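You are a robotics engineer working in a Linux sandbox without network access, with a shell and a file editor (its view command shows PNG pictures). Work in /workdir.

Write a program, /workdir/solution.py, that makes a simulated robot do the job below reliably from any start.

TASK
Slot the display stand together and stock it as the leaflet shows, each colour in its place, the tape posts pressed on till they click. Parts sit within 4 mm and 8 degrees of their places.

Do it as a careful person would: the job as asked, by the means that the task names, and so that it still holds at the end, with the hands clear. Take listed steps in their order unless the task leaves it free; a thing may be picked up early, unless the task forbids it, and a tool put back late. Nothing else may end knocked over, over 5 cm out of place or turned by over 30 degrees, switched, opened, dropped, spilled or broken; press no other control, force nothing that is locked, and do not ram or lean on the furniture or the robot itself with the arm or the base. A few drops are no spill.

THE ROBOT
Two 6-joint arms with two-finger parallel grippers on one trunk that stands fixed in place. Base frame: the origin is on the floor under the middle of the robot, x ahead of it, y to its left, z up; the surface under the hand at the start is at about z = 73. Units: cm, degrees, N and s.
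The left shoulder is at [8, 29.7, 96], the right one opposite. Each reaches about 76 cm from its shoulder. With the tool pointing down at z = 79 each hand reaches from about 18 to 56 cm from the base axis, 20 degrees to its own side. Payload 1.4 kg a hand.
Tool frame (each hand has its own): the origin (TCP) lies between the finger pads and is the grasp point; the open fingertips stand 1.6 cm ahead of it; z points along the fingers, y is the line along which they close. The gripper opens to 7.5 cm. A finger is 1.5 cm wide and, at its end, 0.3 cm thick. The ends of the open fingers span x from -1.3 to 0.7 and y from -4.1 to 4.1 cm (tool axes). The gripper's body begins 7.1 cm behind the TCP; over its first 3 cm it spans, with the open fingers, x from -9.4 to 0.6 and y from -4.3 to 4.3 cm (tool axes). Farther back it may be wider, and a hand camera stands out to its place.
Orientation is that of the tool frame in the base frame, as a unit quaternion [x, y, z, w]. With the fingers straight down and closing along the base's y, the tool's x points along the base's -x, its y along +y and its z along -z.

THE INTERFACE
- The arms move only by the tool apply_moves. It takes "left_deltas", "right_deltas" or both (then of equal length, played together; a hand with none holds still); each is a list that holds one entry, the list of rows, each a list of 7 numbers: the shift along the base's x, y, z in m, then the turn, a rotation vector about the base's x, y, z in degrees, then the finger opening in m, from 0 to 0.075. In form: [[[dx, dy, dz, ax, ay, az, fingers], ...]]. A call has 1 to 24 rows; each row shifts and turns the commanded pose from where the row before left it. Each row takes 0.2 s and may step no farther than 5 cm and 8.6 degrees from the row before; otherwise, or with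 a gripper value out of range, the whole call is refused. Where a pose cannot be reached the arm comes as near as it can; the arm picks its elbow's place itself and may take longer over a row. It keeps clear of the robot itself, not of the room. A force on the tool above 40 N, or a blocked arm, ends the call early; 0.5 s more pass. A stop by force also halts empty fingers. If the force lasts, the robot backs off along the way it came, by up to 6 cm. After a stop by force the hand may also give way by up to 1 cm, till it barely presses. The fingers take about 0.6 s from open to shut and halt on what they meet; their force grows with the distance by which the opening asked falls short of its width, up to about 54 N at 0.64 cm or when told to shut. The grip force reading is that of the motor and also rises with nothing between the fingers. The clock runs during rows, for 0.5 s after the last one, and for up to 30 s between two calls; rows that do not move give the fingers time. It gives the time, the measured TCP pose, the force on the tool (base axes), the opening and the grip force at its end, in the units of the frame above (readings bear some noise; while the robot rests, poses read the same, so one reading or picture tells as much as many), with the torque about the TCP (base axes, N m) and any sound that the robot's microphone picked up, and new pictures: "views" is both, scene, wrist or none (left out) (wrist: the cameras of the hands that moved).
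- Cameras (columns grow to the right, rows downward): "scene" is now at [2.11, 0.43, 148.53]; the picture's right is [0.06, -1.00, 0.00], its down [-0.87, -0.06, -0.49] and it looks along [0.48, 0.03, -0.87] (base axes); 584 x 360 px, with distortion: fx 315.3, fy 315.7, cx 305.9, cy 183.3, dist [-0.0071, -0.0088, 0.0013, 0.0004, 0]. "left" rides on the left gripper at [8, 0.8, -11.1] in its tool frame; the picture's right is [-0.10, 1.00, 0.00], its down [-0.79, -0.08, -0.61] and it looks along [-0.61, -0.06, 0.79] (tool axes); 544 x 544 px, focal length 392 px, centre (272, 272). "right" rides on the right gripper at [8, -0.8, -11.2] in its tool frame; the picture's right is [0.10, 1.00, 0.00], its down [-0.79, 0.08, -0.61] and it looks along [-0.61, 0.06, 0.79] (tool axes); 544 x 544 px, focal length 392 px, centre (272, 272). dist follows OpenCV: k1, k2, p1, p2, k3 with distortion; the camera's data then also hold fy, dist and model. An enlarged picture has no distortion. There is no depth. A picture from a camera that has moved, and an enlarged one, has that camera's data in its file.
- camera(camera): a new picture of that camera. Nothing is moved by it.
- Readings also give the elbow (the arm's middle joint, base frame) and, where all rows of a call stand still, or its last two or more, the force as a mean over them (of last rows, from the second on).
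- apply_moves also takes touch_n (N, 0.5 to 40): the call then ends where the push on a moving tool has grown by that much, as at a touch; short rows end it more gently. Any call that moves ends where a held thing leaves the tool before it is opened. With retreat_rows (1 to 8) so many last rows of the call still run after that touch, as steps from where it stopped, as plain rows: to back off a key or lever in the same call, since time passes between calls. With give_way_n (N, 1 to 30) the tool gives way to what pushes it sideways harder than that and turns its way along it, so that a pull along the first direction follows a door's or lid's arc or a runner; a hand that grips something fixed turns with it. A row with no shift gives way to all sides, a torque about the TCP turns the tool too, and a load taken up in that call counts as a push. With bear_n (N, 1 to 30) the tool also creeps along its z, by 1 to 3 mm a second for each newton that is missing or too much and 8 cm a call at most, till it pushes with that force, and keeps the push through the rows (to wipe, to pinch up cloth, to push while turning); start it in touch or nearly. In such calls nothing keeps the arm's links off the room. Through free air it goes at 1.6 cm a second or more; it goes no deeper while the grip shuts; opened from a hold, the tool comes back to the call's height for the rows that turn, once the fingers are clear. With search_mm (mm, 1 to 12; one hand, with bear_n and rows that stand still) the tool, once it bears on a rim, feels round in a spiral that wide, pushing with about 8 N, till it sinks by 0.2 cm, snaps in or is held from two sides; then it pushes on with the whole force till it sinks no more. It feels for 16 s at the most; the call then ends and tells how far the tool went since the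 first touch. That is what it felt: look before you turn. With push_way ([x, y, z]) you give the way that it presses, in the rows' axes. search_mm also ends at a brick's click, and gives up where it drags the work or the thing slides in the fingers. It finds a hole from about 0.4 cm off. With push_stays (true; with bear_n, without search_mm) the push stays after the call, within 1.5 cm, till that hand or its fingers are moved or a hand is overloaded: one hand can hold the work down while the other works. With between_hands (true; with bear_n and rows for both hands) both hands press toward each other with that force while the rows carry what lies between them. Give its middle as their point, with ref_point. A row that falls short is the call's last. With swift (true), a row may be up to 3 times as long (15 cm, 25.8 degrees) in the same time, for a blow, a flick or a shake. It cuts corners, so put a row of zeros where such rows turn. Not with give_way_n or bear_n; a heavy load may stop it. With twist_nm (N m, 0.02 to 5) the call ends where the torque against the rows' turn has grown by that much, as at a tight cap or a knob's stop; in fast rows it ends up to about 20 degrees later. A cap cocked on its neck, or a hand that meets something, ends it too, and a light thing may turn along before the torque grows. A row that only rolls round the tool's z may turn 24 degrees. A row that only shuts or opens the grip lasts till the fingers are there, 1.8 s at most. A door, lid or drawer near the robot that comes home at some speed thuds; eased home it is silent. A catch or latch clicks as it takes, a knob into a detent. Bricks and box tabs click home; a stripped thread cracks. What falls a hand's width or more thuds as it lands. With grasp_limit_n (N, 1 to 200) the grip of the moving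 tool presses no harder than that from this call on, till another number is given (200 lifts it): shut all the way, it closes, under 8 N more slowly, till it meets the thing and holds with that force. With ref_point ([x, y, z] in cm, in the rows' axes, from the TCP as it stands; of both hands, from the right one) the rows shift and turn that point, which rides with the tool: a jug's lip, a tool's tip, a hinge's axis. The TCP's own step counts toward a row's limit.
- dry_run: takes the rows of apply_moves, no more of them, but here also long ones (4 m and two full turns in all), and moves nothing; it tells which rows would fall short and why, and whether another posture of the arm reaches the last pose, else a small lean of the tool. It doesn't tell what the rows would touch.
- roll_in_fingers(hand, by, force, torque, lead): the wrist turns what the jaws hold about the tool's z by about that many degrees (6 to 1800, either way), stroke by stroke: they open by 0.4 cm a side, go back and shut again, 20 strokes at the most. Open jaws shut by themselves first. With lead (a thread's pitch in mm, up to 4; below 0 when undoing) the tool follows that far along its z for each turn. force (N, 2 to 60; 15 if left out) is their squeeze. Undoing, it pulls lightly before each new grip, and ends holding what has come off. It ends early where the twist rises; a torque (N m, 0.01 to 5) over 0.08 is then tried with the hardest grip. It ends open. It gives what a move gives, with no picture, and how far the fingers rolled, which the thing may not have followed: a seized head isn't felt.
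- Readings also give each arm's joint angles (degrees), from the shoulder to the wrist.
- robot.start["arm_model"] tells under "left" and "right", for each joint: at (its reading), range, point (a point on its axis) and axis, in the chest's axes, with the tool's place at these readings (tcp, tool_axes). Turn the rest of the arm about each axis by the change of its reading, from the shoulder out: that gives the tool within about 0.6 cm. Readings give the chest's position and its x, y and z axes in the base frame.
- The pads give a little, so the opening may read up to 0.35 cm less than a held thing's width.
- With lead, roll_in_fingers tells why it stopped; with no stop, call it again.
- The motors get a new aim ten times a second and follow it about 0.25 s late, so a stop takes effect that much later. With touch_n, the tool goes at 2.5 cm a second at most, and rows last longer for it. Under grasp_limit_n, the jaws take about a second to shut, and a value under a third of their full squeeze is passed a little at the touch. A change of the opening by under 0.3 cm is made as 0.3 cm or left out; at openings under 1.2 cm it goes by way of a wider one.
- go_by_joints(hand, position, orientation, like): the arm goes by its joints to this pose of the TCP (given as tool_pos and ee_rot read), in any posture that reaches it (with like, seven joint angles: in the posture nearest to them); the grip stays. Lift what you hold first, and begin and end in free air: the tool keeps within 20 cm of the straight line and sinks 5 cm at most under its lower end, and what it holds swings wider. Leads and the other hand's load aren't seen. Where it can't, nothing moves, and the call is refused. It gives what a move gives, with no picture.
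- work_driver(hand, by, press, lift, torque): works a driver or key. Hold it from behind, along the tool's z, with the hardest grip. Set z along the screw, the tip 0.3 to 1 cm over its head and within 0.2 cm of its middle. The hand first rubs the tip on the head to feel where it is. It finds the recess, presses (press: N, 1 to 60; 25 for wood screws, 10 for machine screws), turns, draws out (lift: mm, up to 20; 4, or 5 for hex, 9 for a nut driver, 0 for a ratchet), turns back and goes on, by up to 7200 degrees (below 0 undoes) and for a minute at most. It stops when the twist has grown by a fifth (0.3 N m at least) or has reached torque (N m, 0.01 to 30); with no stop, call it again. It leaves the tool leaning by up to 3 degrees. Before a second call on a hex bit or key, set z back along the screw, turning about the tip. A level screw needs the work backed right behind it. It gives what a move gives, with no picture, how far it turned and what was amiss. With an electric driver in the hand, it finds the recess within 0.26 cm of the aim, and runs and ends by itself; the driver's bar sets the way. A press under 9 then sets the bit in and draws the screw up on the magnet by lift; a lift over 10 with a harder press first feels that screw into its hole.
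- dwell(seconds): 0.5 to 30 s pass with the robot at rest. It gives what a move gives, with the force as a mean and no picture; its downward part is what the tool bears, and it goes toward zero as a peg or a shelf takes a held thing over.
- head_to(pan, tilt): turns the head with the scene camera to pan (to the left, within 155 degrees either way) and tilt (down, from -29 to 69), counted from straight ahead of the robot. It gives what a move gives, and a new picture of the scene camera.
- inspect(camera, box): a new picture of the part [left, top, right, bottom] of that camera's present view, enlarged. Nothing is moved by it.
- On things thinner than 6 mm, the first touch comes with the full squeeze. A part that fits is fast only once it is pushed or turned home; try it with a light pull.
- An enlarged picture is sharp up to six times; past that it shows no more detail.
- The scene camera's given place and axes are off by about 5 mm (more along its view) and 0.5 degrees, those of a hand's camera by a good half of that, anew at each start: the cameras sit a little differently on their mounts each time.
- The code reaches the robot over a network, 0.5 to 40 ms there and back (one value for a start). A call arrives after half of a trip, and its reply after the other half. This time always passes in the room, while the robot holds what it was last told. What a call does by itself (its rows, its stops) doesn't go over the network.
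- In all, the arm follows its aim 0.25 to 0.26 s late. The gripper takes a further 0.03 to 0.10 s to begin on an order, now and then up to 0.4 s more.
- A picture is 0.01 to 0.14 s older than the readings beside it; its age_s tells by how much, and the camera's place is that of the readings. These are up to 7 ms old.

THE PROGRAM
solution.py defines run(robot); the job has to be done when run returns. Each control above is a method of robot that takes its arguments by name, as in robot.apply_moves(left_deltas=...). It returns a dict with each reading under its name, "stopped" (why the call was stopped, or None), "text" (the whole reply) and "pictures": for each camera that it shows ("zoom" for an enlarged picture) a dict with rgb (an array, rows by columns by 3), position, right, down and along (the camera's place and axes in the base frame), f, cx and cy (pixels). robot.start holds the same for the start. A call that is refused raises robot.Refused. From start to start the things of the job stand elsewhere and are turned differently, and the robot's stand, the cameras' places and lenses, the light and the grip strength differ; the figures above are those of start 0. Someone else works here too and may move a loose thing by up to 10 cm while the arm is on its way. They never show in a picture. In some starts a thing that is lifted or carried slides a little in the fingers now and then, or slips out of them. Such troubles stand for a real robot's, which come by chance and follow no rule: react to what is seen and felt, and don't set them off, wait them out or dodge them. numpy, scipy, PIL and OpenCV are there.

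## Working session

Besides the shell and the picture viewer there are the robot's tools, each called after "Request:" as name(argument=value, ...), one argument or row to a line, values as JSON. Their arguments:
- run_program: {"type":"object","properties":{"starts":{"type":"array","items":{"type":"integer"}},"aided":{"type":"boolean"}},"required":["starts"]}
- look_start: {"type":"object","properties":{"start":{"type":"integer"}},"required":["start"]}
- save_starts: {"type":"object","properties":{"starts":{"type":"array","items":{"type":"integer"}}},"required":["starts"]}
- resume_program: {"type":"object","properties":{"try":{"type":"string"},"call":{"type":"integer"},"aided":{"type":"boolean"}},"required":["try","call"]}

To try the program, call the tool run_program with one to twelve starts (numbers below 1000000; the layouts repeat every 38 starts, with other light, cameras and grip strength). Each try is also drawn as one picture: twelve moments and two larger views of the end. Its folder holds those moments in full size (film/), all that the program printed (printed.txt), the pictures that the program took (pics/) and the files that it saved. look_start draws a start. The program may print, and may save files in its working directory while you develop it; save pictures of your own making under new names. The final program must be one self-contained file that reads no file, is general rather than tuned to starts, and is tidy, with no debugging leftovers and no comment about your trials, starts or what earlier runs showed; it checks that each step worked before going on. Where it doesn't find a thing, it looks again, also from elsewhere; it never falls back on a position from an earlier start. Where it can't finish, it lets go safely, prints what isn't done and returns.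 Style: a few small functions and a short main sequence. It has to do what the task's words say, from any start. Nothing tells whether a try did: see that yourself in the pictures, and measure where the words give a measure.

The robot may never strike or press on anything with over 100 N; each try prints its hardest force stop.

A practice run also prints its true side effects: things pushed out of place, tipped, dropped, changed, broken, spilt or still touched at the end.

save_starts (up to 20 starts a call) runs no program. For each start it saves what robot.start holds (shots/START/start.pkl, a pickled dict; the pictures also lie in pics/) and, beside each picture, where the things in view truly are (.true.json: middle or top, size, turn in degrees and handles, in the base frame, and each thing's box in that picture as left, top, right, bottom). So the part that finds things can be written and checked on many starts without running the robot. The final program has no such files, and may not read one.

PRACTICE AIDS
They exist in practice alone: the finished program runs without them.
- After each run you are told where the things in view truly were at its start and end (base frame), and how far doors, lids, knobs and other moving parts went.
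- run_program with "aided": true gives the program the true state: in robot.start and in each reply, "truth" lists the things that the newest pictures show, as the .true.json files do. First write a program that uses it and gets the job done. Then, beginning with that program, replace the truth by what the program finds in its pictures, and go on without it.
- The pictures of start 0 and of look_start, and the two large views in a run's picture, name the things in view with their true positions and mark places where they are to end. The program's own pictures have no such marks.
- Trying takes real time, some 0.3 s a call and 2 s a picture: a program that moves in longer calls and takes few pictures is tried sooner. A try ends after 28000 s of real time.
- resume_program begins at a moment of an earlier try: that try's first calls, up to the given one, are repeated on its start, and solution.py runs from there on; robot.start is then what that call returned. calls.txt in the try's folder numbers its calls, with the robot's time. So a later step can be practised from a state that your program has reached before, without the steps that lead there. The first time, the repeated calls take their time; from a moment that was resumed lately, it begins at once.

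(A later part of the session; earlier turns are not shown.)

```bash
cd /workdir; cat src/a_geom.py src/c_fit.py src/d_kin.py src/d_parts.py
```

```text
import itertools

import cv2
import numpy as np
from scipy.spatial.transform import Rotation

cv2.setNumThreads(1)
X, Y, Z = np.eye(3)
RNG = np.random.default_rng(0)


# ---------------------------------------------------------------- poses

def rot(axis, degrees):
    return Rotation.from_rotvec(np.asarray(axis, float) * degrees, degrees=True).as_matrix()


def pose(p=(0, 0, 0), R=np.eye(3)):
    T = np.eye(4)
    T[:3, :3], T[:3, 3] = R, p
    return T


def inv(T):
    return pose(-T[:3, :3].T @ T[:3, 3], T[:3, :3].T)


def apply(T, points):
    return np.asarray(points, float) @ T[:3, :3].T + T[:3, 3]


def unit(v):
    return v / np.maximum(np.linalg.norm(v, axis=-1, keepdims=True), 1e-9)


def shifted(T, shift):
    return pose(T[:3, 3] + shift, T[:3, :3])


def twist(step, pivot):
    """The motion that shifts pivot by step[:3] (cm) and turns about it by step[3:] (degrees)."""
    R = rot(step[3:], 1)
    return pose(pivot + step[:3] - R @ pivot, R)


def gap(A, B):
    """Shift and turn, in base axes, that lead from pose A to pose B."""
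    return np.r_[B[:3, 3] - A[:3, 3], Rotation.from_matrix(B[:3, :3] @ A[:3, :3].T).as_rotvec(degrees=True)]


def yaw_of(T):
    return np.degrees(np.arctan2(T[1, 0], T[0, 0]))


def tilt_of(T):
    return np.degrees(np.arccos(np.clip(T[2, 2], -1, 1)))


def wrap(angle, period=360):
    return (angle + period / 2) % period - period / 2
# ---------------------------------------------------------------- shapes and their edges

class Shape:
    """Points along a part's edges, with the two faces that meet there, and the solids that fill it."""

    def __init__(self, colour, spacing):
        self.tint, self.colour, self.spacing = colour, unit(np.array(colour, float)), spacing
        self.rows, self.boxes, self.rounds = np.zeros((0, 4, 3)), [], []

    def edge(self, a, b, face1, face2):
        length = np.linalg.norm(b - a)
        count = max(1, round(length / self.spacing * (1.5 if length < 4 else 1)))
        for share in (np.arange(count) + 0.5) / count:
            self.rows = np.r_[self.rows, [[a + share * (b - a), unit(b - a), face1, face2]]]

    def rim(self, corners, face, hole=False):
        """The border of a flat face, or of a hole in it; the corners run anticlockwise about face."""
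        corners = np.array(corners, float)
        for a, b in zip(corners, np.roll(corners, -1, 0)):
            self.edge(a, b, face, unit(np.cross(b - a, face)) * (-1 if hole else 1))

    def plate(self, corners, across):
        """A flat outline, anticlockwise about across, drawn out by that vector."""
        corners, face = np.array(corners, float), unit(across)
        self.rim(corners + across, face)
        self.rim(corners[::-1], -face)
        for a, b, c in zip(np.roll(corners, 1, 0), corners, np.roll(corners, -1, 0)):
            if np.cross(b - a, c - b) @ face > 0.7 * np.linalg.norm(b - a) * np.linalg.norm(c - b):
                self.edge(b, b + across, unit(np.cross(b - a, face)), unit(np.cross(c - b, face)))

    def block(self, half_x, half_y, low, high):
        self.plate(square(0, 0, half_x, half_y, low), Z * (high - low))
        self.boxes.append([(-half_x, -half_y, low), (half_x, half_y, high)])

    def circle(self, x, y, z, radius, face, hole=False):
        for angle in np.linspace(0, 360, max(12, round(11 * radius / self.spacing)), endpoint=False):
            out = rot(Z, angle) @ X
            self.rows = np.r_[self.rows, [[[x, y, z] + radius * out, np.cross(Z, out), face, -out if hole else out]]]

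    def cylinder(self, x, y, radius, low, high):
        self.circle(x, y, high, radius, Z)
        self.circle(x, y, low, radius, -Z)
        self.rounds.append((x, y, radius, low, high))

    def seen_from(self, eye):
        """Edge points turned to the eye: place, direction, the way into the part, and whether both sides show it."""
        point, along, face1, face2 = self.rows.transpose(1, 0, 2)
        ray = unit(eye - point)
        shows1, shows2 = (face1 * ray).sum(1), (face2 * ray).sum(1)
        rows = np.c_[point, along, np.where((shows1 > shows2)[:, None], -face2, -face1),
                     np.minimum(shows1, shows2) > 0, face1 + face2][np.maximum(shows1, shows2) > 0.06]
        for x, y, radius, low, high in self.rounds:
            to = eye[:2] - [x, y]
            spread = np.degrees(np.arccos(min(1, radius / np.linalg.norm(to))))
            for out in (rot(Z, s * spread) @ unit(np.r_[to, 0]) for s in (-1, 1)):
                for z in np.linspace(low + 0.15, high - 0.15, round(2 * (high - low) / self.spacing) + 1):
                    rows = np.r_[rows, [np.r_[[x, y, z] + radius * out, Z, -out, 0, out]]]
        return rows

    def hides(self, eye, points):
        ray, hidden = points - eye, np.zeros(len(points), bool)
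        ray = np.where(abs(ray) < 1e-9, 1e-9, ray)
        for low, high in self.boxes:
            a, b = (low - eye) / ray, (high - eye) / ray
            hidden |= np.minimum(a, b).max(1).clip(0) < np.maximum(a, b).min(1).clip(max=1)
        for x, y, radius, low, high in self.rounds:
            off, flat = eye[:2] - [x, y], (ray[:, :2] ** 2).sum(1)
            mid = -(ray[:, :2] @ off) / flat
            half = np.sqrt(np.maximum(mid ** 2 - (off @ off - radius ** 2) / flat, 0))
            a, b = (low - eye[2]) / ray[:, 2], (high - eye[2]) / ray[:, 2]
            hidden |= np.maximum(mid - half, np.minimum(a, b)).clip(0) < np.minimum(mid + half, np.maximum(a, b)).clip(max=1)
        return hidden


def square(x, y, half_x, half_y, z):
    return [(x - half_x, y - half_y, z), (x + half_x, y - half_y, z), (x + half_x, y + half_y, z), (x - half_x, y + half_y, z)]


# ---------------------------------------------------------------- pictures and fitting

class View:
    """A picture with its camera: T holds the camera's right, down and along axes and its place."""

    def __init__(self, picture, gain=1.0):
        self.f, self.centre = picture["f"], np.array([picture["cx"], picture["cy"]]) - 0.5
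        self.rgb = (picture["rgb"] * gain).astype(np.float32)
        if "dist" in picture:
            lens = np.array([[self.f, 0, self.centre[0]], [0, picture["fy"], self.centre[1]], [0, 0, 1]])
            plain = np.array([[self.f, 0, self.centre[0]], [0, self.f, self.centre[1]], [0, 0, 1]])
            self.rgb = cv2.undistort(self.rgb, lens, picture["dist"], None, plain)
        axes = np.array([picture[k] for k in ("right", "down", "along")]).T
        self.T = pose(picture["position"], Rotation.from_matrix(axes).as_matrix())
        self.smooth = cv2.GaussianBlur(self.rgb, (0, 0), 0.8)
        self.free = np.zeros(self.rgb.shape[:2], np.uint8)
        self.free[3:-3, 3:-3] = 1

    def pixels(self, points):
        local = apply(inv(self.T), points)
        return self.centre + self.f * local[..., :2] / np.maximum(local[..., 2:], 0.5)

    def on_level(self, pixel, z):
        """The point at height z that shows at this pixel."""
        ray = self.T[:3, :3] @ np.r_[(np.asarray(pixel) - self.centre) / self.f, 1]
        return self.T[:3, 3] + ray * (z - self.T[2, 3]) / ray[2]

    def sample(self, image, pixels):
        pixels = pixels.astype(np.float32)
        return cv2.remap(image, pixels[..., 0], pixels[..., 1], cv2.INTER_LINEAR)

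    def cover(self, points, margin):
        """Leave out the part of the picture that a convex solid with these corners hides."""
        hull = cv2.convexHull(self.pixels(points).clip(-4000, 4000).astype(np.int32))
        cv2.fillConvexPoly(self.free, hull, 0)
        cv2.polylines(self.free, [hull], True, 0, 2 * margin)


def visible_edges(view, bodies, others):
    """The bodies' edge points that should show in the view, in base axes, with their colours."""
    eye, found = view.T[:3, 3], []
    for shape, T in bodies:
        rows = shape.seen_from(apply(inv(T), eye))
        R = T[:3, :3].T
        found.append(np.c_[apply(T, rows[:, :3]), rows[:, 3:6] @ R, rows[:, 6:9] @ R, rows[:, 9],
                           rows[:, 10:] @ R, np.tile(shape.colour, (len(rows), 1))])
    rows = np.concatenate(found)
    rows = rows[apply(inv(view.T), rows[:, :3])[:, 2] > 3]
    if len(rows):
        rows = rows[view.sample(view.free, view.pixels(rows[None, :, :3]))[0] > 0]
    for shape, T in list(bodies) + list(others):
        rows = rows[~shape.hides(apply(inv(T), eye), apply(inv(T), rows[:, :3] + 0.06 * rows[:, 10:13]))]
    return rows


def edge_search(view, rows, pivot, reach):
    """Looks across each expected edge. Gives how a twist moves it, and the edges found: worth and offset."""
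    point, steps = rows[:, :3], np.arange(-reach - 3, reach + 4)
    at = view.pixels(point)
    along = unit(view.pixels(point + 0.01 * rows[:, 3:6]) - at)
    across = along[:, ::-1] * [1, -1]
    across *= np.where(((view.pixels(point + 0.01 * rows[:, 6:9]) - at) * across).sum(1) < 0, -1, 1)[:, None]
    push = np.stack([((view.pixels(point + 0.01 * axis) - at) * across).sum(1) * 100 for axis in (X, Y, Z)], 1)
    slope = np.c_[push, np.radians(np.cross(point - pivot, push))]
    line = at[:, None] + steps[:, None] * across[:, None]
    left, mid, right = (view.sample(view.smooth, line + s * along[:, None]) for s in (-1.5, 0, 1.5))
    colour = (left + mid + right) / 3
    change = np.linalg.norm(colour[:, 2:] - colour[:, :-2], axis=2)
    before, peak, after = change[:, 1:-3], change[:, 2:-2], change[:, 3:-1]
    askew = np.linalg.norm(left - right, axis=2)[:, 3:-3] / 1.5
    contrast = peak / (np.linalg.norm(colour[:, 3:-3], axis=2) + 40)
    worth = ((peak > before) & (peak >= after)) * contrast ** 2 / (contrast ** 2 + 0.05 ** 2)
    worth *= np.exp(-(askew / (0.55 * peak + 1e-6)) ** 2) * (peak > 4)
    alike = np.exp(-(1 - (unit(colour) * rows[:, None, 13:16]).sum(2)) / 0.018)
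    worth *= 0.2 + 0.8 * alike[:, 6:] * np.where(rows[:, 9:10] > 0, np.sqrt(alike[:, :-6]), 1)
    worth *= view.sample(view.free, line[:, 3:-3])
    offset = steps[3:-3] + 0.5 * (before - after) / np.minimum(before - 2 * peak + after, -1e-6)
    return slope, worth.astype(np.float32), np.where(worth > 0, offset, 0).astype(np.float32)


def settle(slope, worth, offset, guesses, widths, start):
    """Draws each guess to the edges near it, with a narrowing window. Gives guesses, scores and information."""
    reach, index = worth.shape[1] // 2, np.arange(len(slope))
    share = min(1, 60 / len(slope))
    for width in widths:
        kernel = np.exp(-0.5 * (np.arange(-int(3 * width), int(3 * width) + 1) / width) ** 2)[None].astype(np.float32)
        mass, moment = (cv2.filter2D(a, -1, kernel, borderType=cv2.BORDER_CONSTANT) for a in (worth, worth * offset))
        for _ in range(3):
            column = np.rint(guesses @ slope.T + reach).astype(int).clip(0, 2 * reach)
            near = mass[index, column].clip(0)
            weight = near / (near + 0.3) * share / (0.4 * width) ** 2
            facts = np.einsum("hn,ni,nj->hij", weight, slope, slope, optimize=True) + np.eye(slope.shape[1])
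            pull = (weight * moment[index, column] / (near + 1e-6)) @ slope - start
            guesses = np.linalg.solve(facts, pull[..., None])[..., 0]
    return guesses, near.clip(max=1).sum(1) * share - 0.35 * ((guesses + start) ** 2).sum(1), facts


def best_guess(slope, worth, offset, start):
    """Tries many poses within the doubt and keeps the one that meets the most edges."""
    reach = worth.shape[1] // 2
    width = max(2.0, reach / 12)
    spread = cv2.GaussianBlur(worth, (6 * int(width) + 1, 1), width).clip(max=0.4 / width)
    guesses = RNG.normal(size=(2500, slope.shape[1])) * RNG.uniform(0.3, 1.4, (2500, 1)) - start
    some = RNG.permutation(len(slope))[:300]
    column = np.rint(guesses @ slope[some].T + reach).astype(int).clip(0, 2 * reach)
    guesses = np.r_[guesses[np.argsort(-spread[some, column].sum(1))[:50]], [0 * start]]
    guesses, scores, _ = settle(slope, worth, offset, guesses, np.geomspace(1.3 * width, 1.3, 4), start)
    return guesses[scores.argmax()]


class Fit:
    """The motion, within doubt (6 x n, a twist about pivot for each sigma), that lays the bodies on the pictures."""

    def __init__(self, views, bodies, pivot, doubt, others=()):
        state, self.motion = np.zeros(doubt.shape[1]), np.eye(4)
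        self.match, self.count, self.spread = 0.0, 0, doubt @ doubt.T
        for stage in range(5):
            moved = [(shape, self.motion @ T) for shape, T in bodies]
            seen = [(view, visible_edges(view, moved, others)) for view in views]
            seen = [(view, rows) for view, rows in seen if len(rows) > 3]
            if sum(len(rows) for _, rows in seen) < 12:
                return
            centre = apply(self.motion, pivot)
            if stage == 0:
                slope = np.concatenate([edge_search(view, rows, centre, 1)[0] for view, rows in seen]) @ doubt
                wide = int(np.clip(3 * np.percentile(np.linalg.norm(slope, axis=1), 85), 10, 110))
            reach = (wide, max(10, wide // 2), 10, 6, 6)[stage]
            slope, worth, offset = map(np.concatenate, zip(*(edge_search(view, rows, centre, reach) for view, rows in seen)))
            slope = slope @ doubt
            if stage < 2:
                state = state + best_guess(slope, worth, offset, state)
            else:
                step, _, facts = settle(slope, worth, offset, 0 * state[None], (2.0, 1.2) if stage == 2 else (1.0,), state)
                state = state + step[0]
            self.motion = twist(doubt @ state, pivot)
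        self.hits = (worth * (abs(offset - (slope @ step[0])[:, None]) < 1.3)).max(1)
        self.match, self.count = float((self.hits > 0.25).mean()), len(self.hits)
        self.spread, self.state = doubt @ np.linalg.inv(facts[0]) @ doubt.T, state


def doubt(shift, turn):
    """Independent doubts about a pose: cm along and degrees about the base axes."""
    sigma = np.r_[np.ones(3) * shift, np.ones(3) * turn]
    return np.diag(sigma)[:, sigma > 0]
# ---------------------------------------------------------------- the arm's kinematics

LOWEST = np.array([-146, -86, 4, -86.5, 4, -116.5])
HIGHEST = np.array([171, 116, 156, 86.5, 176, 116.5])
STIFFNESS = np.array([80, 80, 80, 10, 10, 10.0])  # N m per radian
WRIST_TO_TCP = np.array([4.4, 0, 16.63])


def turn(index, degrees):
    """The rotation about base axis number index."""
    c, s, R = np.cos(np.radians(degrees)), np.sin(np.radians(degrees)), np.eye(3)
    a, b = (index + 1) % 3, (index + 2) % 3
    R[a, a], R[a, b], R[b, a], R[b, b] = c, -s, s, c
    return R


def chain(side, q):
    """Tool pose, and a point on and the axis of each joint. side is 1 for the left arm, -1 for the right."""
    p, R, points, axes = np.array([6, 30.0 * side, 96]), np.eye(3), [], []
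    links = ((2, 0, 0), (0, 0, 26.4), (-6, 0, 24.5), (0, 0, 7.4), (0, 0, 0), (0, 0, 0))
    for angle, index, sign, link in zip(q, (2, 1, 1, 1, 0, 1), (-side, 1, 1, 1, -side, 1), links):
        points.append(p)
        axes.append(sign * R[:, index])
        R = R @ turn(index, sign * angle)
        p = p + R @ link
    R = R @ turn(0, 90 * side)
    return pose(p + R @ WRIST_TO_TCP, R), np.array(points), np.array(axes)


def jacobian(side, q):
    """Shift (cm) and turn (degrees) of the tool for a degree of each joint."""
    T, points, axes = chain(side, q)
    return np.c_[np.radians(np.cross(axes, T[:3, 3] - points)), axes].T


def joints_for(side, T):
    """Joint angles for a tool pose, and the degrees to spare to the nearest limit (below 0: out of reach)."""
    wrist = apply(T, -WRIST_TO_TCP) - [6, 30 * side, 96]
    yaw = np.degrees(np.arctan2(wrist[1], wrist[0]))
    M = turn(2, -yaw) @ T[:3, :3] @ turn(0, -90 * side)
    pitch = np.arctan2(-side * M[0, 1], -side * M[2, 1]) % (2 * np.pi)
    out, up = np.hypot(*wrist[:2]) - 2 - 7.4 * np.sin(pitch), wrist[2] - 7.4 * np.cos(pitch)
    upper, fore = 26.4, np.hypot(6, 24.5)
    stretch = (out ** 2 + up ** 2 - upper ** 2 - fore ** 2) / (2 * upper * fore)
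    bend = np.arccos(np.clip(stretch, -1, 1))
    shoulder = np.arctan2(out, up) - np.arctan2(fore * np.sin(bend), upper + fore * np.cos(bend))
    elbow = bend + np.arctan2(6, 24.5)
    q = np.r_[-side * yaw, np.degrees([shoulder, elbow, pitch - shoulder - elbow, np.arccos(np.clip(M[1, 1], -1, 1)),
                                       np.arctan2(-side * M[1, 0], side * M[1, 2])])]
    return q, min((q - LOWEST).min(), (HIGHEST - q).min(), np.degrees(bend) - 22 - 100 * max(0, stretch - 1))


def pointing(azimuth, lean):
    """Fingers down, then leant outward by lean toward azimuth; they close along a level line."""
    return turn(2, azimuth) @ turn(1, -lean) @ np.diag([-1.0, 1, -1])
# ---------------------------------------------------------------- the kit (cm; each part's origin is the middle of its underside)

TABLE = 73.0
MAT = np.array([90, 120, 95.0])  # all colours are given for a light in which the table's mat shows like this
WOOD = (188, 152, 92)
TABS, STEPS = (-5.97, -0.67, 4.63), (3.91, 7.41, 10.91)


def base_shape():
    shape = Shape(WOOD, 0.7)
    shape.block(10, 12, 0, 1.8)
    for y in (-9.5, 9.5):
        shape.rim(square(0, y, 7.04, 0.34, 1.8), Z, hole=True)
    return shape


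def side_shape():
    shape = Shape(WOOD, 0.6)
    outline = [(-8.5, 1.26), (-6.95, 1.26), (-6.95, 0.15), (-6.8, 0), (6.8, 0), (6.95, 0.15), (6.95, 1.26), (9.6, 1.26),
               (9.6, 19.9), (8.8, 19.9), (8.8, 17.9), (8.1, 17.9), (8.1, 19.9), (7.33, 19.9), (7.33, STEPS[2])]
    shape.boxes = [[(-6.95, -0.3, 0), (6.95, 0.3, 1.3)], [(7.33, -0.3, 1.3), (9.6, 0.3, 19.9)]]
    for x, z, front, below in zip(TABS[::-1], STEPS[::-1], (2.05, -3.25, -8.5), STEPS[1::-1] + (None,)):
        outline += [(x + 1, z), (x + 1, z + 0.85), (x + 0.85, z + 1), (x - 0.85, z + 1), (x - 1, z + 0.85), (x - 1, z),
                    (front, z)] + [(front, below)] * bool(below)
        shape.boxes += [[(front, -0.3, 1.3), (7.33, 0.3, z)], [(x - 0.9, -0.3, z), (x + 0.9, 0.3, z + 1)]]
    shape.plate([(x, 0.3, z) for x, z in outline], -0.6 * Y)
    return shape


def header_shape(colour):
    shape = Shape(colour, 0.6)
    half = [(9.15, 0), (9.15, 1.8), (9.85, 1.8), (9.85, 0), (11.5, 0), (11.5, 4.8), (11.27, 5.37), (10.7, 5.6)]
    shape.plate([(x, 0.3, z) for x, z in half + [(-x, z) for x, z in half[::-1]]], -0.6 * Y)
    shape.boxes = [[(-11.5, -0.3, 1.8), (11.5, 0.3, 5.6)], [(-9.15, -0.3, 0), (9.15, 0.3, 1.8)],
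                   [(9.85, -0.3, 0), (11.5, 0.3, 1.8)], [(-11.5, -0.3, 0), (-9.85, 0.3, 1.8)]]
    return shape


def shelf_shape(colour, squares=(), pockets=(), pegs=()):
    shape = Shape(colour, 0.5)
    shape.block(11.5, 2.5, 0, 1)
    for x in (-9.5, 9.5):
        shape.rim(square(x, 0, 0.34, 1.05, 1), Z, hole=True)
    for x in squares:
        shape.rim(square(x, 0, 1.56, 1.56, 1), Z, hole=True)
    for x in pockets:
        shape.circle(x, 0, 1, 1.46, Z, hole=True)
    for x in pegs:
        shape.cylinder(x, 0, 0.3, 1, 2)
    return shape


def round_shape(colour, radius, height, bore=0):
    shape = Shape(colour, 0.35)
    shape.cylinder(0, 0, radius, 0, height)
    if bore:
        shape.circle(0, 0, height, bore, Z, hole=True)
    return shape


def block_shape(colour, half_x, half_y, height):
    shape = Shape(colour, 0.35 if half_x < 2 else 1.0)
    shape.block(half_x, half_y, 0, height)
    return shape


class Part:
    """A piece of the kit: T is where it is, seat where it belongs on the base, period the turn that leaves it alike."""

    def __init__(self, name, shape, period, seat=(0, 0, 0), seat_yaw=0):
        self.name, self.kind, self.shape, self.period = name, name.split()[-1], shape, period
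        self.seat, self.T, self.seated = pose(seat, rot(Z, seat_yaw)), None, False
        self.weight = {"side": 0.9, "shelf": 0.6, "header": 0.45}.get(self.kind, 0.1)
        self.low, self.high = shape.rows[:, 0].min(0), shape.rows[:, 0].max(0)

    def body(self):
        return self.shape, self.T

    def middle(self):
        return apply(self.T, (self.low + self.high) / 2)


def make_kit():
    """The parts in the order of the leaflet's steps."""
    thirds, quarters = (5.6, 0, -5.6), (6.6, 2.2, -2.2, -6.6)
    kit = [Part("base", base_shape(), 180)]
    kit += [Part(name + " side", side_shape(), 360, (0, y, 0.54)) for name, y in (("right", -9.5), ("left", 9.5))]
    kit += [Part("white shelf", shelf_shape((218, 226, 198), squares=thirds), 180, (TABS[0], 0, 4.45), 90),
            Part("pink shelf", shelf_shape((212, 131, 144), pockets=quarters), 180, (TABS[1], 0, 7.95), 90),
            Part("yellow shelf", shelf_shape((212, 187, 48), pegs=thirds), 180, (TABS[2], 0, 11.45), 90)]
    for name, y in zip(("left", "middle", "right"), thirds):
        kit.append(Part(name + " post", round_shape(WOOD, 1.35, 2.6), 0, (TABS[2], y, 12.45)))
    for (name, colour), y in zip({"teal": (58, 143, 126), "pink": (200, 128, 138), "purple": (108, 78, 140)}.items(), thirds):
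        kit.append(Part(name + " roll", round_shape(colour, 2.1, 1.5, bore=1.4), 0, (TABS[2], y, 12.45)))
    for (name, colour), y in zip({"red": (194, 72, 60), "gold": (208, 181, 74), "green": (82, 153, 78),
                                  "blue": (62, 108, 165)}.items(), quarters):
        kit.append(Part(name + " jar", round_shape(colour, 1.37, 3.8), 0, (TABS[1], y, 8.35)))
    for (name, colour), y in zip({"orange": (195, 125, 42), "black": (44, 48, 43), "teal": (52, 138, 120)}.items(), thirds):
        kit.append(Part(name + " stamp", block_shape(colour, 1.5, 1.5, 2.4), 90, (TABS[0], y, 4.85)))
    return kit + [Part("header", header_shape((108, 70, 138)), 360, (8.45, 0, 16.64), -90)]
```

```bash
cd /workdir; cat src/e_survey.py src/f_arm.py src/g_room.py
```

```text
# ---------------------------------------------------------------- finding things on the table

CELL = 0.25
GRID = np.stack(np.meshgrid(np.arange(12, 90, CELL), np.arange(-64, 54, CELL), indexing="ij"), -1)


def likeness(rgb, colour, light=0.5):
    off = np.log(rgb.clip(0) + 12) - np.log(np.array(colour) + 12.0)
    mean = off.mean(-1, keepdims=True)
    return np.exp(-((off - mean) ** 2).sum(-1) / 0.04 - (mean[..., 0] / light) ** 2)


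def from_above(views, z):
    """The views laid out on the level z as a map over GRID; black where nothing shows."""
    points = np.dstack([GRID, np.full(GRID.shape[:2], z)])
    total, weight = 0, 1e-6
    for view in views:
        pixels = view.pixels(points)
        shows = view.sample(view.free, pixels)[..., None].astype(np.float32)
        total, weight = total + shows * view.sample(view.smooth, pixels), weight + shows
    return total / weight


def mat_gain(rgb):
    """What brings a picture that shows the mat to the usual light."""
    red, green, blue = rgb.reshape(-1, 3).T + 1.0
    mat = (green > 1.06 * red) & (green > 1.04 * blue) & (green < 1.7 * red) & (green > 35)
    return MAT / np.median(rgb.reshape(-1, 3)[mat], 0) if mat.mean() > 0.01 else np.ones(3)


def footprint(part, yaw, margin):
    reach = int((np.hypot(*part.high[:2]) + 1.5) / CELL)
    offsets = np.stack(np.meshgrid(*[np.arange(-reach, reach + 1) * CELL] * 2, indexing="ij"), -1) @ rot(Z, yaw)[:2, :2]
    if part.period == 0:
        radius = np.linalg.norm(offsets, axis=2)
        return ((radius < part.high[0] + margin) & (radius >= (part.kind == "roll") * (1.6 - margin))).astype(np.float32)
    return (abs(offsets) < part.high[:2] + margin).all(2).astype(np.float32)


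def likely_poses(views, part, level, allowed, count):
    """Places where a patch of the part's colour and size stands out."""
    alike = likeness(from_above(views, level + part.high[2] * (1 if part.kind != "header" else 0.8)), part.shape.tint)
    yaws = {0: [0], 90: [0, 22, 45, 67]}.get(part.period, np.arange(-40, 41, 4))
    scores = []
    for yaw in yaws:
        inside = footprint(part, yaw, 0)
        around = footprint(part, yaw, 1.4) - footprint(part, yaw, 0.5)
        scores.append(cv2.filter2D(alike.astype(np.float32), -1, inside / inside.sum() - 0.8 * around / around.sum()))
    best, found = np.max(scores, 0) * allowed, []
    while len(found) < count and best.max() > 0.06:
        cell = np.unravel_index(best.argmax(), best.shape)
        found.append((best[cell], pose(np.r_[GRID[cell], level], rot(Z, yaws[np.argmax([s[cell] for s in scores])]))))
        best[np.linalg.norm(GRID - GRID[cell], axis=2) < 2.5] = 0
    return found


def resting_doubt(part, shift, turn):
    return doubt([shift, shift, 0], [0, 0, turn if part.period else 0])


def find(views, part, others, allowed=1.0):
    """The part's pose on the table or in the rack, or None."""
    level, results = TABLE + 0.6 * (part.kind == "header"), []
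    free = np.ones(GRID.shape[:2]) * allowed
    for other in others:
        local = apply(inv(other.T), np.dstack([GRID, np.full(GRID.shape[:2], other.T[2, 3])]))
        free[(abs(local[..., :2]) < other.high[:2] + 0.3).all(2)] = 0
    for score, T in likely_poses(views, part, level, free, 4):
        if not results or score > 0.4 * results[0][0]:
            fit = Fit(views, [(part.shape, T)], T[:3, 3], resting_doubt(part, 0.5, 9 if part.period == 90 else 2),
                      [other.body() for other in others])
            results.append((score, fit.match, fit.motion @ T))
    score, match, T = max(results, key=lambda r: r[0] + 1.5 * r[1], default=(0, 0, None))
    return T if match > 0.5 else None
# ---------------------------------------------------------------- one arm, its hand and its camera

FINGER_END = np.array([-0.2, 0, 1.6])
PLAY = np.diag([0.13, 0.13, 0.13, 0.3, 0.3, 0.3]) ** 2  # what the learnt offsets leave unexplained


class Trouble(Exception):
    """A step went otherwise than planned and has to be begun again."""


def corners(low, high):
    return np.array([(x, y, z) for x in (low[0], high[0]) for y in (low[1], high[1]) for z in (low[2], high[2])], float)


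def hand_hulls(width):
    """Convex pieces of the gripper, in tool axes."""
    cuts = [corners((back, 0, z), (0.6, thick, z)) for back, thick, z in
            ((-0.95, 0.33, 1.62), (-3.3, 0.8, -1.2), (-6.3, 2.7, -4.4), (-9.4, 2.7, -7))]
    fingers = [(np.r_[a, b] + Y * width / 2) * [1, s, 1] for a, b in zip(cuts, cuts[1:]) for s in (-1, 1)]
    return fingers + [corners((-9.4, -6, -9), (0.7, 6, -6.6))]


class Arm:
    """Steers by joint angles, since friction and give act joint by joint, and learns how far the readings are off."""

    def __init__(self, robot, side):
        self.robot, self.side, self.name = robot, side, "left" if side > 0 else "right"
        self.lag = np.array([[-0.45, -1.7, -0.8, -0.7, -0.8, -0.6], [0.4, 1.6, 0.5, 0.7, 0.8, 0.6]])
        self.offsets, self.local = np.zeros(15), np.eye(4)
        self.unsure = np.diag([0.7, 0.7, 0.7, 1.2, 1.2, 1.2, 0.2, 0.2, 0.2, 0.5, 0.5, 0.5, 0.6, 0.6, 0.3]) ** 2
        self.opening, self.gain, self.wrench, self.held, self.hold = 7.5, 1.0, np.zeros(6), None, None
        self.read(robot.start)
        self.aim, self.synced = self.q, False
        self.mount = inv(chain(side, self.q)[0]) @ View(robot.start["pictures"][self.name]).T

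    def read(self, reply):
        """Joins the joint readings with the finer reading of the tool's pose."""
        q = np.delete(reply[self.name + "_joint angles"], 2)
        T = pose(reply[self.name + "_tool_pos"], Rotation.from_quat(reply[self.name + "_ee_rot"]).as_matrix())
        weight = np.array([60, 60, 60, 14, 14, 14.0])
        J = jacobian(self.side, q) * weight[:, None]
        self.q = q + np.linalg.solve(J.T @ J + 200 * np.eye(6), J.T @ (gap(chain(self.side, q)[0], T) * weight))
        self.width = reply[self.name + "_grip_width"]

    def effect(self, q):
        """How the offsets (of the joints, the tool and the shoulder) move the tool."""
        return np.c_[jacobian(self.side, q), np.kron(np.eye(2), chain(self.side, q)[0][:3, :3]), np.eye(6)[:, :3]]

    def hand(self, q=None):
        """Where the tool truly is, as far as is known."""
        q = self.q if q is None else q
        T = chain(self.side, q)[0]
        return twist(self.effect(q) @ self.offsets, T[:3, 3]) @ T @ self.local

    def load(self):
        """What the hand holds, as a list of bodies."""
        return [(self.held.shape, self.hand() @ self.hold)] if self.held else []

    def joints(self, T):
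        q, spare = joints_for(self.side, T)
        for _ in range(2):
            q, spare = joints_for(self.side, T @ inv(self.hand(q)) @ chain(self.side, q)[0])
        if spare < -12:
            raise Trouble("out of reach")
        return q.clip(LOWEST, HIGHEST)

    def bend(self, q, wrench=np.zeros(6)):
        """How far the command must lead the joints to carry the load and to bring this force (N) and torque (N cm) to bear."""
        load = np.r_[0, 0, self.held.weight if self.held else 0, 0, 0, 0]
        return np.degrees(jacobian(self.side, q).T @ ((wrench + load) * np.repeat([np.degrees(1), 1], 3)) / 100 / STIFFNESS)

    def aims(self, path, bends):
        """Commands that lead along a path of joint angles, ahead of it by the joints' friction."""
        path = np.r_[[self.q], path]
        ways = np.r_[path[1:2] - path[:1], np.diff(path, axis=0)] * (len(path) - 1)
        lags = np.where(ways > 0.1, self.lag[1], np.where(ways < -0.1, self.lag[0], self.lag.mean(0)))
        aims = (path + lags + bends).clip(LOWEST, HIGHEST)
        return np.r_[aims, aims[-1:]]

    def rows(self, aims):
        poses = [chain(self.side, q)[0] for q in np.r_[[self.aim], aims]]
        self.aim = aims[-1]
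        return [[*(gap(A, B) * [0.01, 0.01, 0.01, 1, 1, 1]), self.opening / 100] for A, B in zip(poses, poses[1:])]

    def play(self, aims, **options):
        """Sends joint commands, with as many rows between them as the limits of a row ask for."""
        dense = []
        for a, b in zip(np.r_[[self.aim], aims], aims):
            step = gap(chain(self.side, a)[0], chain(self.side, b)[0])
            count = int(max(np.linalg.norm(step[:3]) / 4, np.linalg.norm(step[3:]) / 7.5)) + 1
            dense += list(np.linspace(a, b, count + 1)[1:])
        for first in range(0, len(dense), 24):
            reply = self.robot.apply_moves(**{self.name + "_deltas": [self.rows(dense[first:first + 24])]}, **options)
            self.after(reply)
        return reply

    def after(self, reply):
        self.read(reply)
        if reply["stopped"] or self.name + " hand out of reach" in reply["text"]:
            self.aim, self.synced = self.q, False
            raise Trouble(reply["stopped"] or "out of reach")

    def follow(self, path, learn=True):
        """Goes along a path through free air, and learns the friction from where it ends."""
        start, self.wrench = self.q, np.zeros(6)
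        way = path[-1] - (path[-2] if len(path) > 1 else start)
        self.play(self.aims(path, [self.bend(q) for q in np.r_[[start], path]]))
        for j in np.nonzero(learn & (abs(way) * len(path) > 0.1))[0]:
            ahead = self.aim[j] - self.q[j] - self.bend(self.q)[j] - self.lag[int(way[j] > 0), j]
            moved = (self.q[j] - start[j]) * np.sign(way[j]) > 0.25
            self.lag[int(way[j] > 0), j] += np.clip(0.6 * ahead, -0.7, 0.7) if moved else 0.1 * np.sign(way[j])

    def push(self, T, forces=(), rows=4):
        """Works in touch: goes toward T, ever ready to sink, and brings forces to bear, each given with its point."""
        down = np.linalg.solve(jacobian(self.side, self.q), np.r_[-Z, 0, 0, 0])
        lag = self.lag.mean(0) + np.ptp(self.lag, axis=0) / 2 * (down / 0.3).clip(-1, 1)
        wrench = sum((np.r_[force, np.cross(point - self.hand()[:3, 3], force)] for point, force in forces), np.zeros(6))
        steps = zip(np.linspace(self.q, self.joints(T), rows + 1), np.linspace(self.wrench, wrench, rows + 1))
        aims, self.wrench = [q + lag + self.bend(q, load) for q, load in steps], wrench
        return self.play(np.clip(aims[1:] + aims[-1:], LOWEST, HIGHEST))

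    def line(self, T, step):
        start = self.hand()
        way = gap(start, T)
        count = int(max(np.linalg.norm(way[:3]) / step, np.linalg.norm(way[3:]) / (3 * step))) + 1
        return np.array([self.joints(twist(way * (k + 1) / count, start[:3, 3]) @ start) for k in range(count)])

    def go(self, T, step=0.8, learn=True):
        """Moves the tool straight to T, by step (cm) in each row."""
        self.follow(self.line(T, step), learn)

    def reach(self, T, within=0.1):
        """Goes to T and makes up for what friction has left of the way."""
        for _ in range(4):
            self.go(T)
            if np.linalg.norm(gap(self.hand(), T) * [1, 1, 1, 0.1, 0.1, 0.1]) < within:
                break

    def jump(self, T):
        self.read(self.robot.go_by_joints(hand=self.name, position=T[:3, 3],
                                          orientation=Rotation.from_matrix(T[:3, :3]).as_quat()))
        self.aim, self.synced = joints_for(self.side, T)[0], True

    def grip(self, opening, **options):
        self.opening = opening
        self.play(np.array([self.aim] * 3), **options)

    def home(self):
        return pose([15, 54 * self.side, 98], pointing(70 * self.side, 10))

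    def view(self, focus=None):
        """A picture of the hand camera with the gripper masked; enlarged round the points of focus."""
        T = self.hand()
        if focus is None:
            view = View(self.robot.camera(camera=self.name)["pictures"][self.name], self.gain)
        else:
            view = View(self.robot.inspect(camera=self.name, box=self.box_round(focus))["pictures"]["zoom"], self.gain)
        view.T = T @ self.mount
        self.mask(view)
        return view

    def mask(self, view):
        for hull in hand_hulls(self.width + 0.15 * bool(self.held)):
            view.cover(apply(self.hand(), hull), int(view.f / 130))

    def box_round(self, points):
        local = apply(inv(self.hand() @ self.mount), points)
        pixels = (272 + 392 * local[:, :2] / local[:, 2:].clip(2)).clip(0, 544)
        half = np.clip(np.ptp(pixels, axis=0).max() / 2 + 32, 60, 272)
        middle = ((pixels.min(0) + pixels.max(0)) / 2).clip(half, 544 - half)
        return [int(v) for v in (*(middle - half), *(middle + half))]

    def sight(self, views, bodies, others=(), slack=0.0):
        """Tells from things whose places are known, to within slack (cm), where the hand truly is."""
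        T, A = self.hand(), self.effect(self.q)
        spread = A @ self.unsure @ A.T + PLAY + np.diag([slack, slack, slack, slack, slack, 2 * slack]) ** 2
        fit = Fit(views, bodies, T[:3, 3], 1.3 * np.linalg.cholesky(spread), others)
        if fit.match < 0.45:
            return False
        true, self.local = inv(fit.motion) @ T, np.eye(4)
        if not slack:
            gain = self.unsure @ A.T @ np.linalg.inv(spread + fit.spread)
            self.offsets = self.offsets + gain @ gap(self.hand(), true)
            self.unsure = self.unsure - gain @ A @ self.unsure + 0.02 ** 2 * np.eye(15)
        self.local = inv(self.hand()) @ true
        for view in views:
            view.T = true @ self.mount
        return True

    def find_fingertips(self):
        """Sets the camera's place on the hand right by the open fingertips. Needs a plain background."""
        tips = np.array([(0.5, s * (self.width / 2 + 0.2), 1.55) for s in (-1, 1)])
        view, rays = self.view(apply(self.hand(), tips)), []
        view.T = self.mount
        for tip in tips:
            pixels = view.pixels(tip) + np.dstack(np.meshgrid(*[np.arange(-25, 25, 0.25) * view.f / 392] * 2))
            light = view.sample(view.rgb.max(2), pixels)
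            dark = np.percentile(light[-40:], 8)
            finger = (light < dark + 0.4 * (np.median(light[:40]) - dark)).astype(np.uint8)
            labels = cv2.connectedComponents(cv2.morphologyEx(finger, cv2.MORPH_OPEN, np.ones((5, 5))))[1]
            row, column = np.nonzero(labels == np.bincount(labels[-1], labels[-1] > 0).argmax())
            end = pixels[row, column][row <= row.min() + 8].mean(0)
            rays.append(self.mount[:3, :3] @ unit(np.r_[(end - view.centre) / view.f, 1]))
        reach, miss = np.linalg.lstsq(np.c_[-rays[0], rays[1]], tips[1] - tips[0], rcond=None)[:2]
        place = tips.mean(0) - (reach[:, None] * rays).mean(0)
        if miss[0] > 0.12 ** 2 or np.linalg.norm(place - self.mount[:3, 3]) > 1.1:
            return False
        self.mount = pose(place, self.mount[:3, :3])
        return True
# ---------------------------------------------------------------- keeping clear

FINGER_BALLS = np.array([(0.4, 1.45, 0.15), (-0.8, 1.45, 0.15), (0.3, 0.1, 0.26), (-0.8, 0.1, 0.26), (-1.9, 0.1, 0.26),
                         (0.15, -1.3, 0.4), (-1.4, -1.3, 0.4), (-2.9, -1.3, 0.4), (-0.3, -2.8, 0.8), (-2, -2.8, 0.8),
                         (-3.8, -2.8, 0.8), (-0.8, -4.8, 1.3), (-3, -4.8, 1.3), (-5.4, -5, 1.3), (-8, -6.2, 1.3)])
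BODY_BALLS = np.array([(x, y, -8.3, 2.0) for x in (-1.4, -4.4, -7.4) for y in (-2.6, 0, 2.6)]
                      + [(-4.4, 0, -12, 3.5), (-4.4, 0, -16.6, 3.8), (1.5, 0, -12.3, 1.5), (4.5, 0, -12.3, 1.3),
                         (8.3, 0, -12.2, 2.2)])


def arm_balls(side, q, width):
    """Balls (x, y, z, radius) that fill the forearm and the hand."""
    T, joints, _ = chain(side, q)
    x, z, radius = FINGER_BALLS.T
    hand = np.concatenate([np.c_[x, s * (width / 2 + radius), z, radius] for s in (-1, 1)] + [BODY_BALLS])
    links = np.r_[np.linspace(joints[2], joints[3], 5), joints[4:5]]
    return np.r_[np.c_[apply(T, hand[:, :3]), hand[:, 3]], np.c_[links, np.full(len(links), 4.5)]]


def off_robot(balls):
    """The least gap between these balls and the robot's deck and shoulder columns."""
    x, y, z = balls[:, 0], abs(balls[:, 1]), balls[:, 2]
    gaps = [np.linalg.norm(out.clip(0), axis=1) + out.max(1).clip(max=0) - balls[:, 3]
            for out in (np.c_[x - 17, y - 44, z - 85.7], np.c_[np.hypot(x - 6, y - 30) - 6.5, z - 112])]
    return np.min(gaps)


class Room:
    """Distances to bodies, to balls and to the clutter, a list of (map of distances over GRID, height)."""

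    def __init__(self, bodies, clutter, balls=()):
        solids = [(inv(T), np.array(box[0]), np.array(box[1]), False) for shape, T in bodies for box in shape.boxes]
        solids += [(inv(T), np.array([x - r, y - r, low]), np.array([x + r, y + r, high]), True)
                   for shape, T in bodies for x, y, r, low, high in shape.rounds]
        into, low, high, self.round = map(np.array, zip(*solids))
        self.turn, self.shift, self.half = into[:, :3, :3], into[:, :3, 3] - (low + high) / 2, (high - low) / 2
        self.clutter, self.balls = clutter, balls

    def distances(self, points):
        local = points @ self.turn.transpose(0, 2, 1) + self.shift[:, None]
        out = abs(local) - self.half[:, None]
        out[self.round, :, :2] = 0.707 * (np.linalg.norm(local[self.round, :, :2], axis=2) - self.half[self.round, :1])[..., None]
        nearest = (np.linalg.norm(out.clip(0), axis=2) + out.max(2).clip(max=0)).min(0)
        cell = tuple(np.rint((points[:, :2] - GRID[0, 0]) / CELL).astype(int).clip(0, np.array(GRID.shape[:2]) - 1).T)
        for distance, top in self.clutter:
            nearest = np.minimum(nearest, np.hypot(distance[cell], (points[:, 2] - top).clip(0)))
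        if len(self.balls):
            nearest = np.minimum(nearest, (np.linalg.norm(points[:, None] - self.balls[:, :3], axis=2) - self.balls[:, 3]).min(1))
        return nearest

    def clearance(self, side, q, width, carried=None):
        """The least gap between the room and the arm with the points (tool axes) that it carries."""
        balls = arm_balls(side, q, width)
        free = min((balls[:, 2] - balls[:, 3])[balls[:, 3] > 0.5].min() - TABLE, off_robot(balls[:-6]))
        if carried is not None:
            balls = np.r_[balls, np.c_[apply(chain(side, q)[0], carried), np.zeros(len(carried))]]
        return min(free, (self.distances(balls[:, :3]) - balls[:, 3]).min())


def leg(side, a, b, step):
    """Joint angles on the way from a to b, about step (cm) apart."""
    count = int(max(np.linalg.norm(jacobian(side, (a + b) / 2)[:3] @ (b - a)), 0.4 * abs(b - a).max()) / step) + 1
    return np.linspace(a, b, count + 1)[1:]


def ways_out(side, q):
    """The posture itself, and postures above it and drawn back toward the shoulder."""
    T = chain(side, q)[0]
    back = unit(np.r_[[6, 30 * side] - T[:2, 3], 0])
    found = [joints_for(side, shifted(T, up * Z + pull * back)) for up, pull in
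             ((4, 0), (8, 0), (13, 0), (3, 7), (8, 7), (14, 7), (3, 15), (9, 15), (15, 15))]
    return [q] + [q for q, spare in found if spare > 3]


def route(arm, goal, room):
    """The corners of a short way, in joint angles, that keeps clear of the room."""
    carried = apply(arm.hold, arm.held.shape.rows[::3, 0]) if arm.held else None
    ends = [(chain(arm.side, q)[0][:3, 3], room.clearance(arm.side, q, arm.width, carried)) for q in (arm.q, goal)]
    known = {}

    def shortfall(a, b):
        if (key := (*a, *b)) not in known:
            known[key] = 0.0
            for q in leg(arm.side, a, b, 2.0):
                T = chain(arm.side, q)[0]
                wanted = min(3.0, *(free + 0.25 * np.linalg.norm(T[:3, 3] - p) for p, free in ends))
                low = 0 if carried is None else TABLE + 1 - apply(T, carried)[:, 2].min()
                known[key] = max(known[key], low, wanted - room.clearance(arm.side, q, arm.width, carried))
        return known[key]

    def length(way):
        return sum(len(leg(arm.side, a, b, 1.0)) + 3 for a, b in zip(way, way[1:]) if a is not b)

    best, least = None, np.inf
    goals = ways_out(arm.side, goal)
    for way in sorted(([arm.q, a, b, goal] for a in ways_out(arm.side, arm.q) for b in goals), key=length):
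        short = max(shortfall(way[0], way[1]), shortfall(way[3], way[2]))
        short = max(short, shortfall(way[1], way[2])) if short < least else short
        if short < least:
            best, least = way, short - 0.1
        if least < 0.1:
            break
    return [b for a, b in zip(best, best[1:]) if a is not b], least
```

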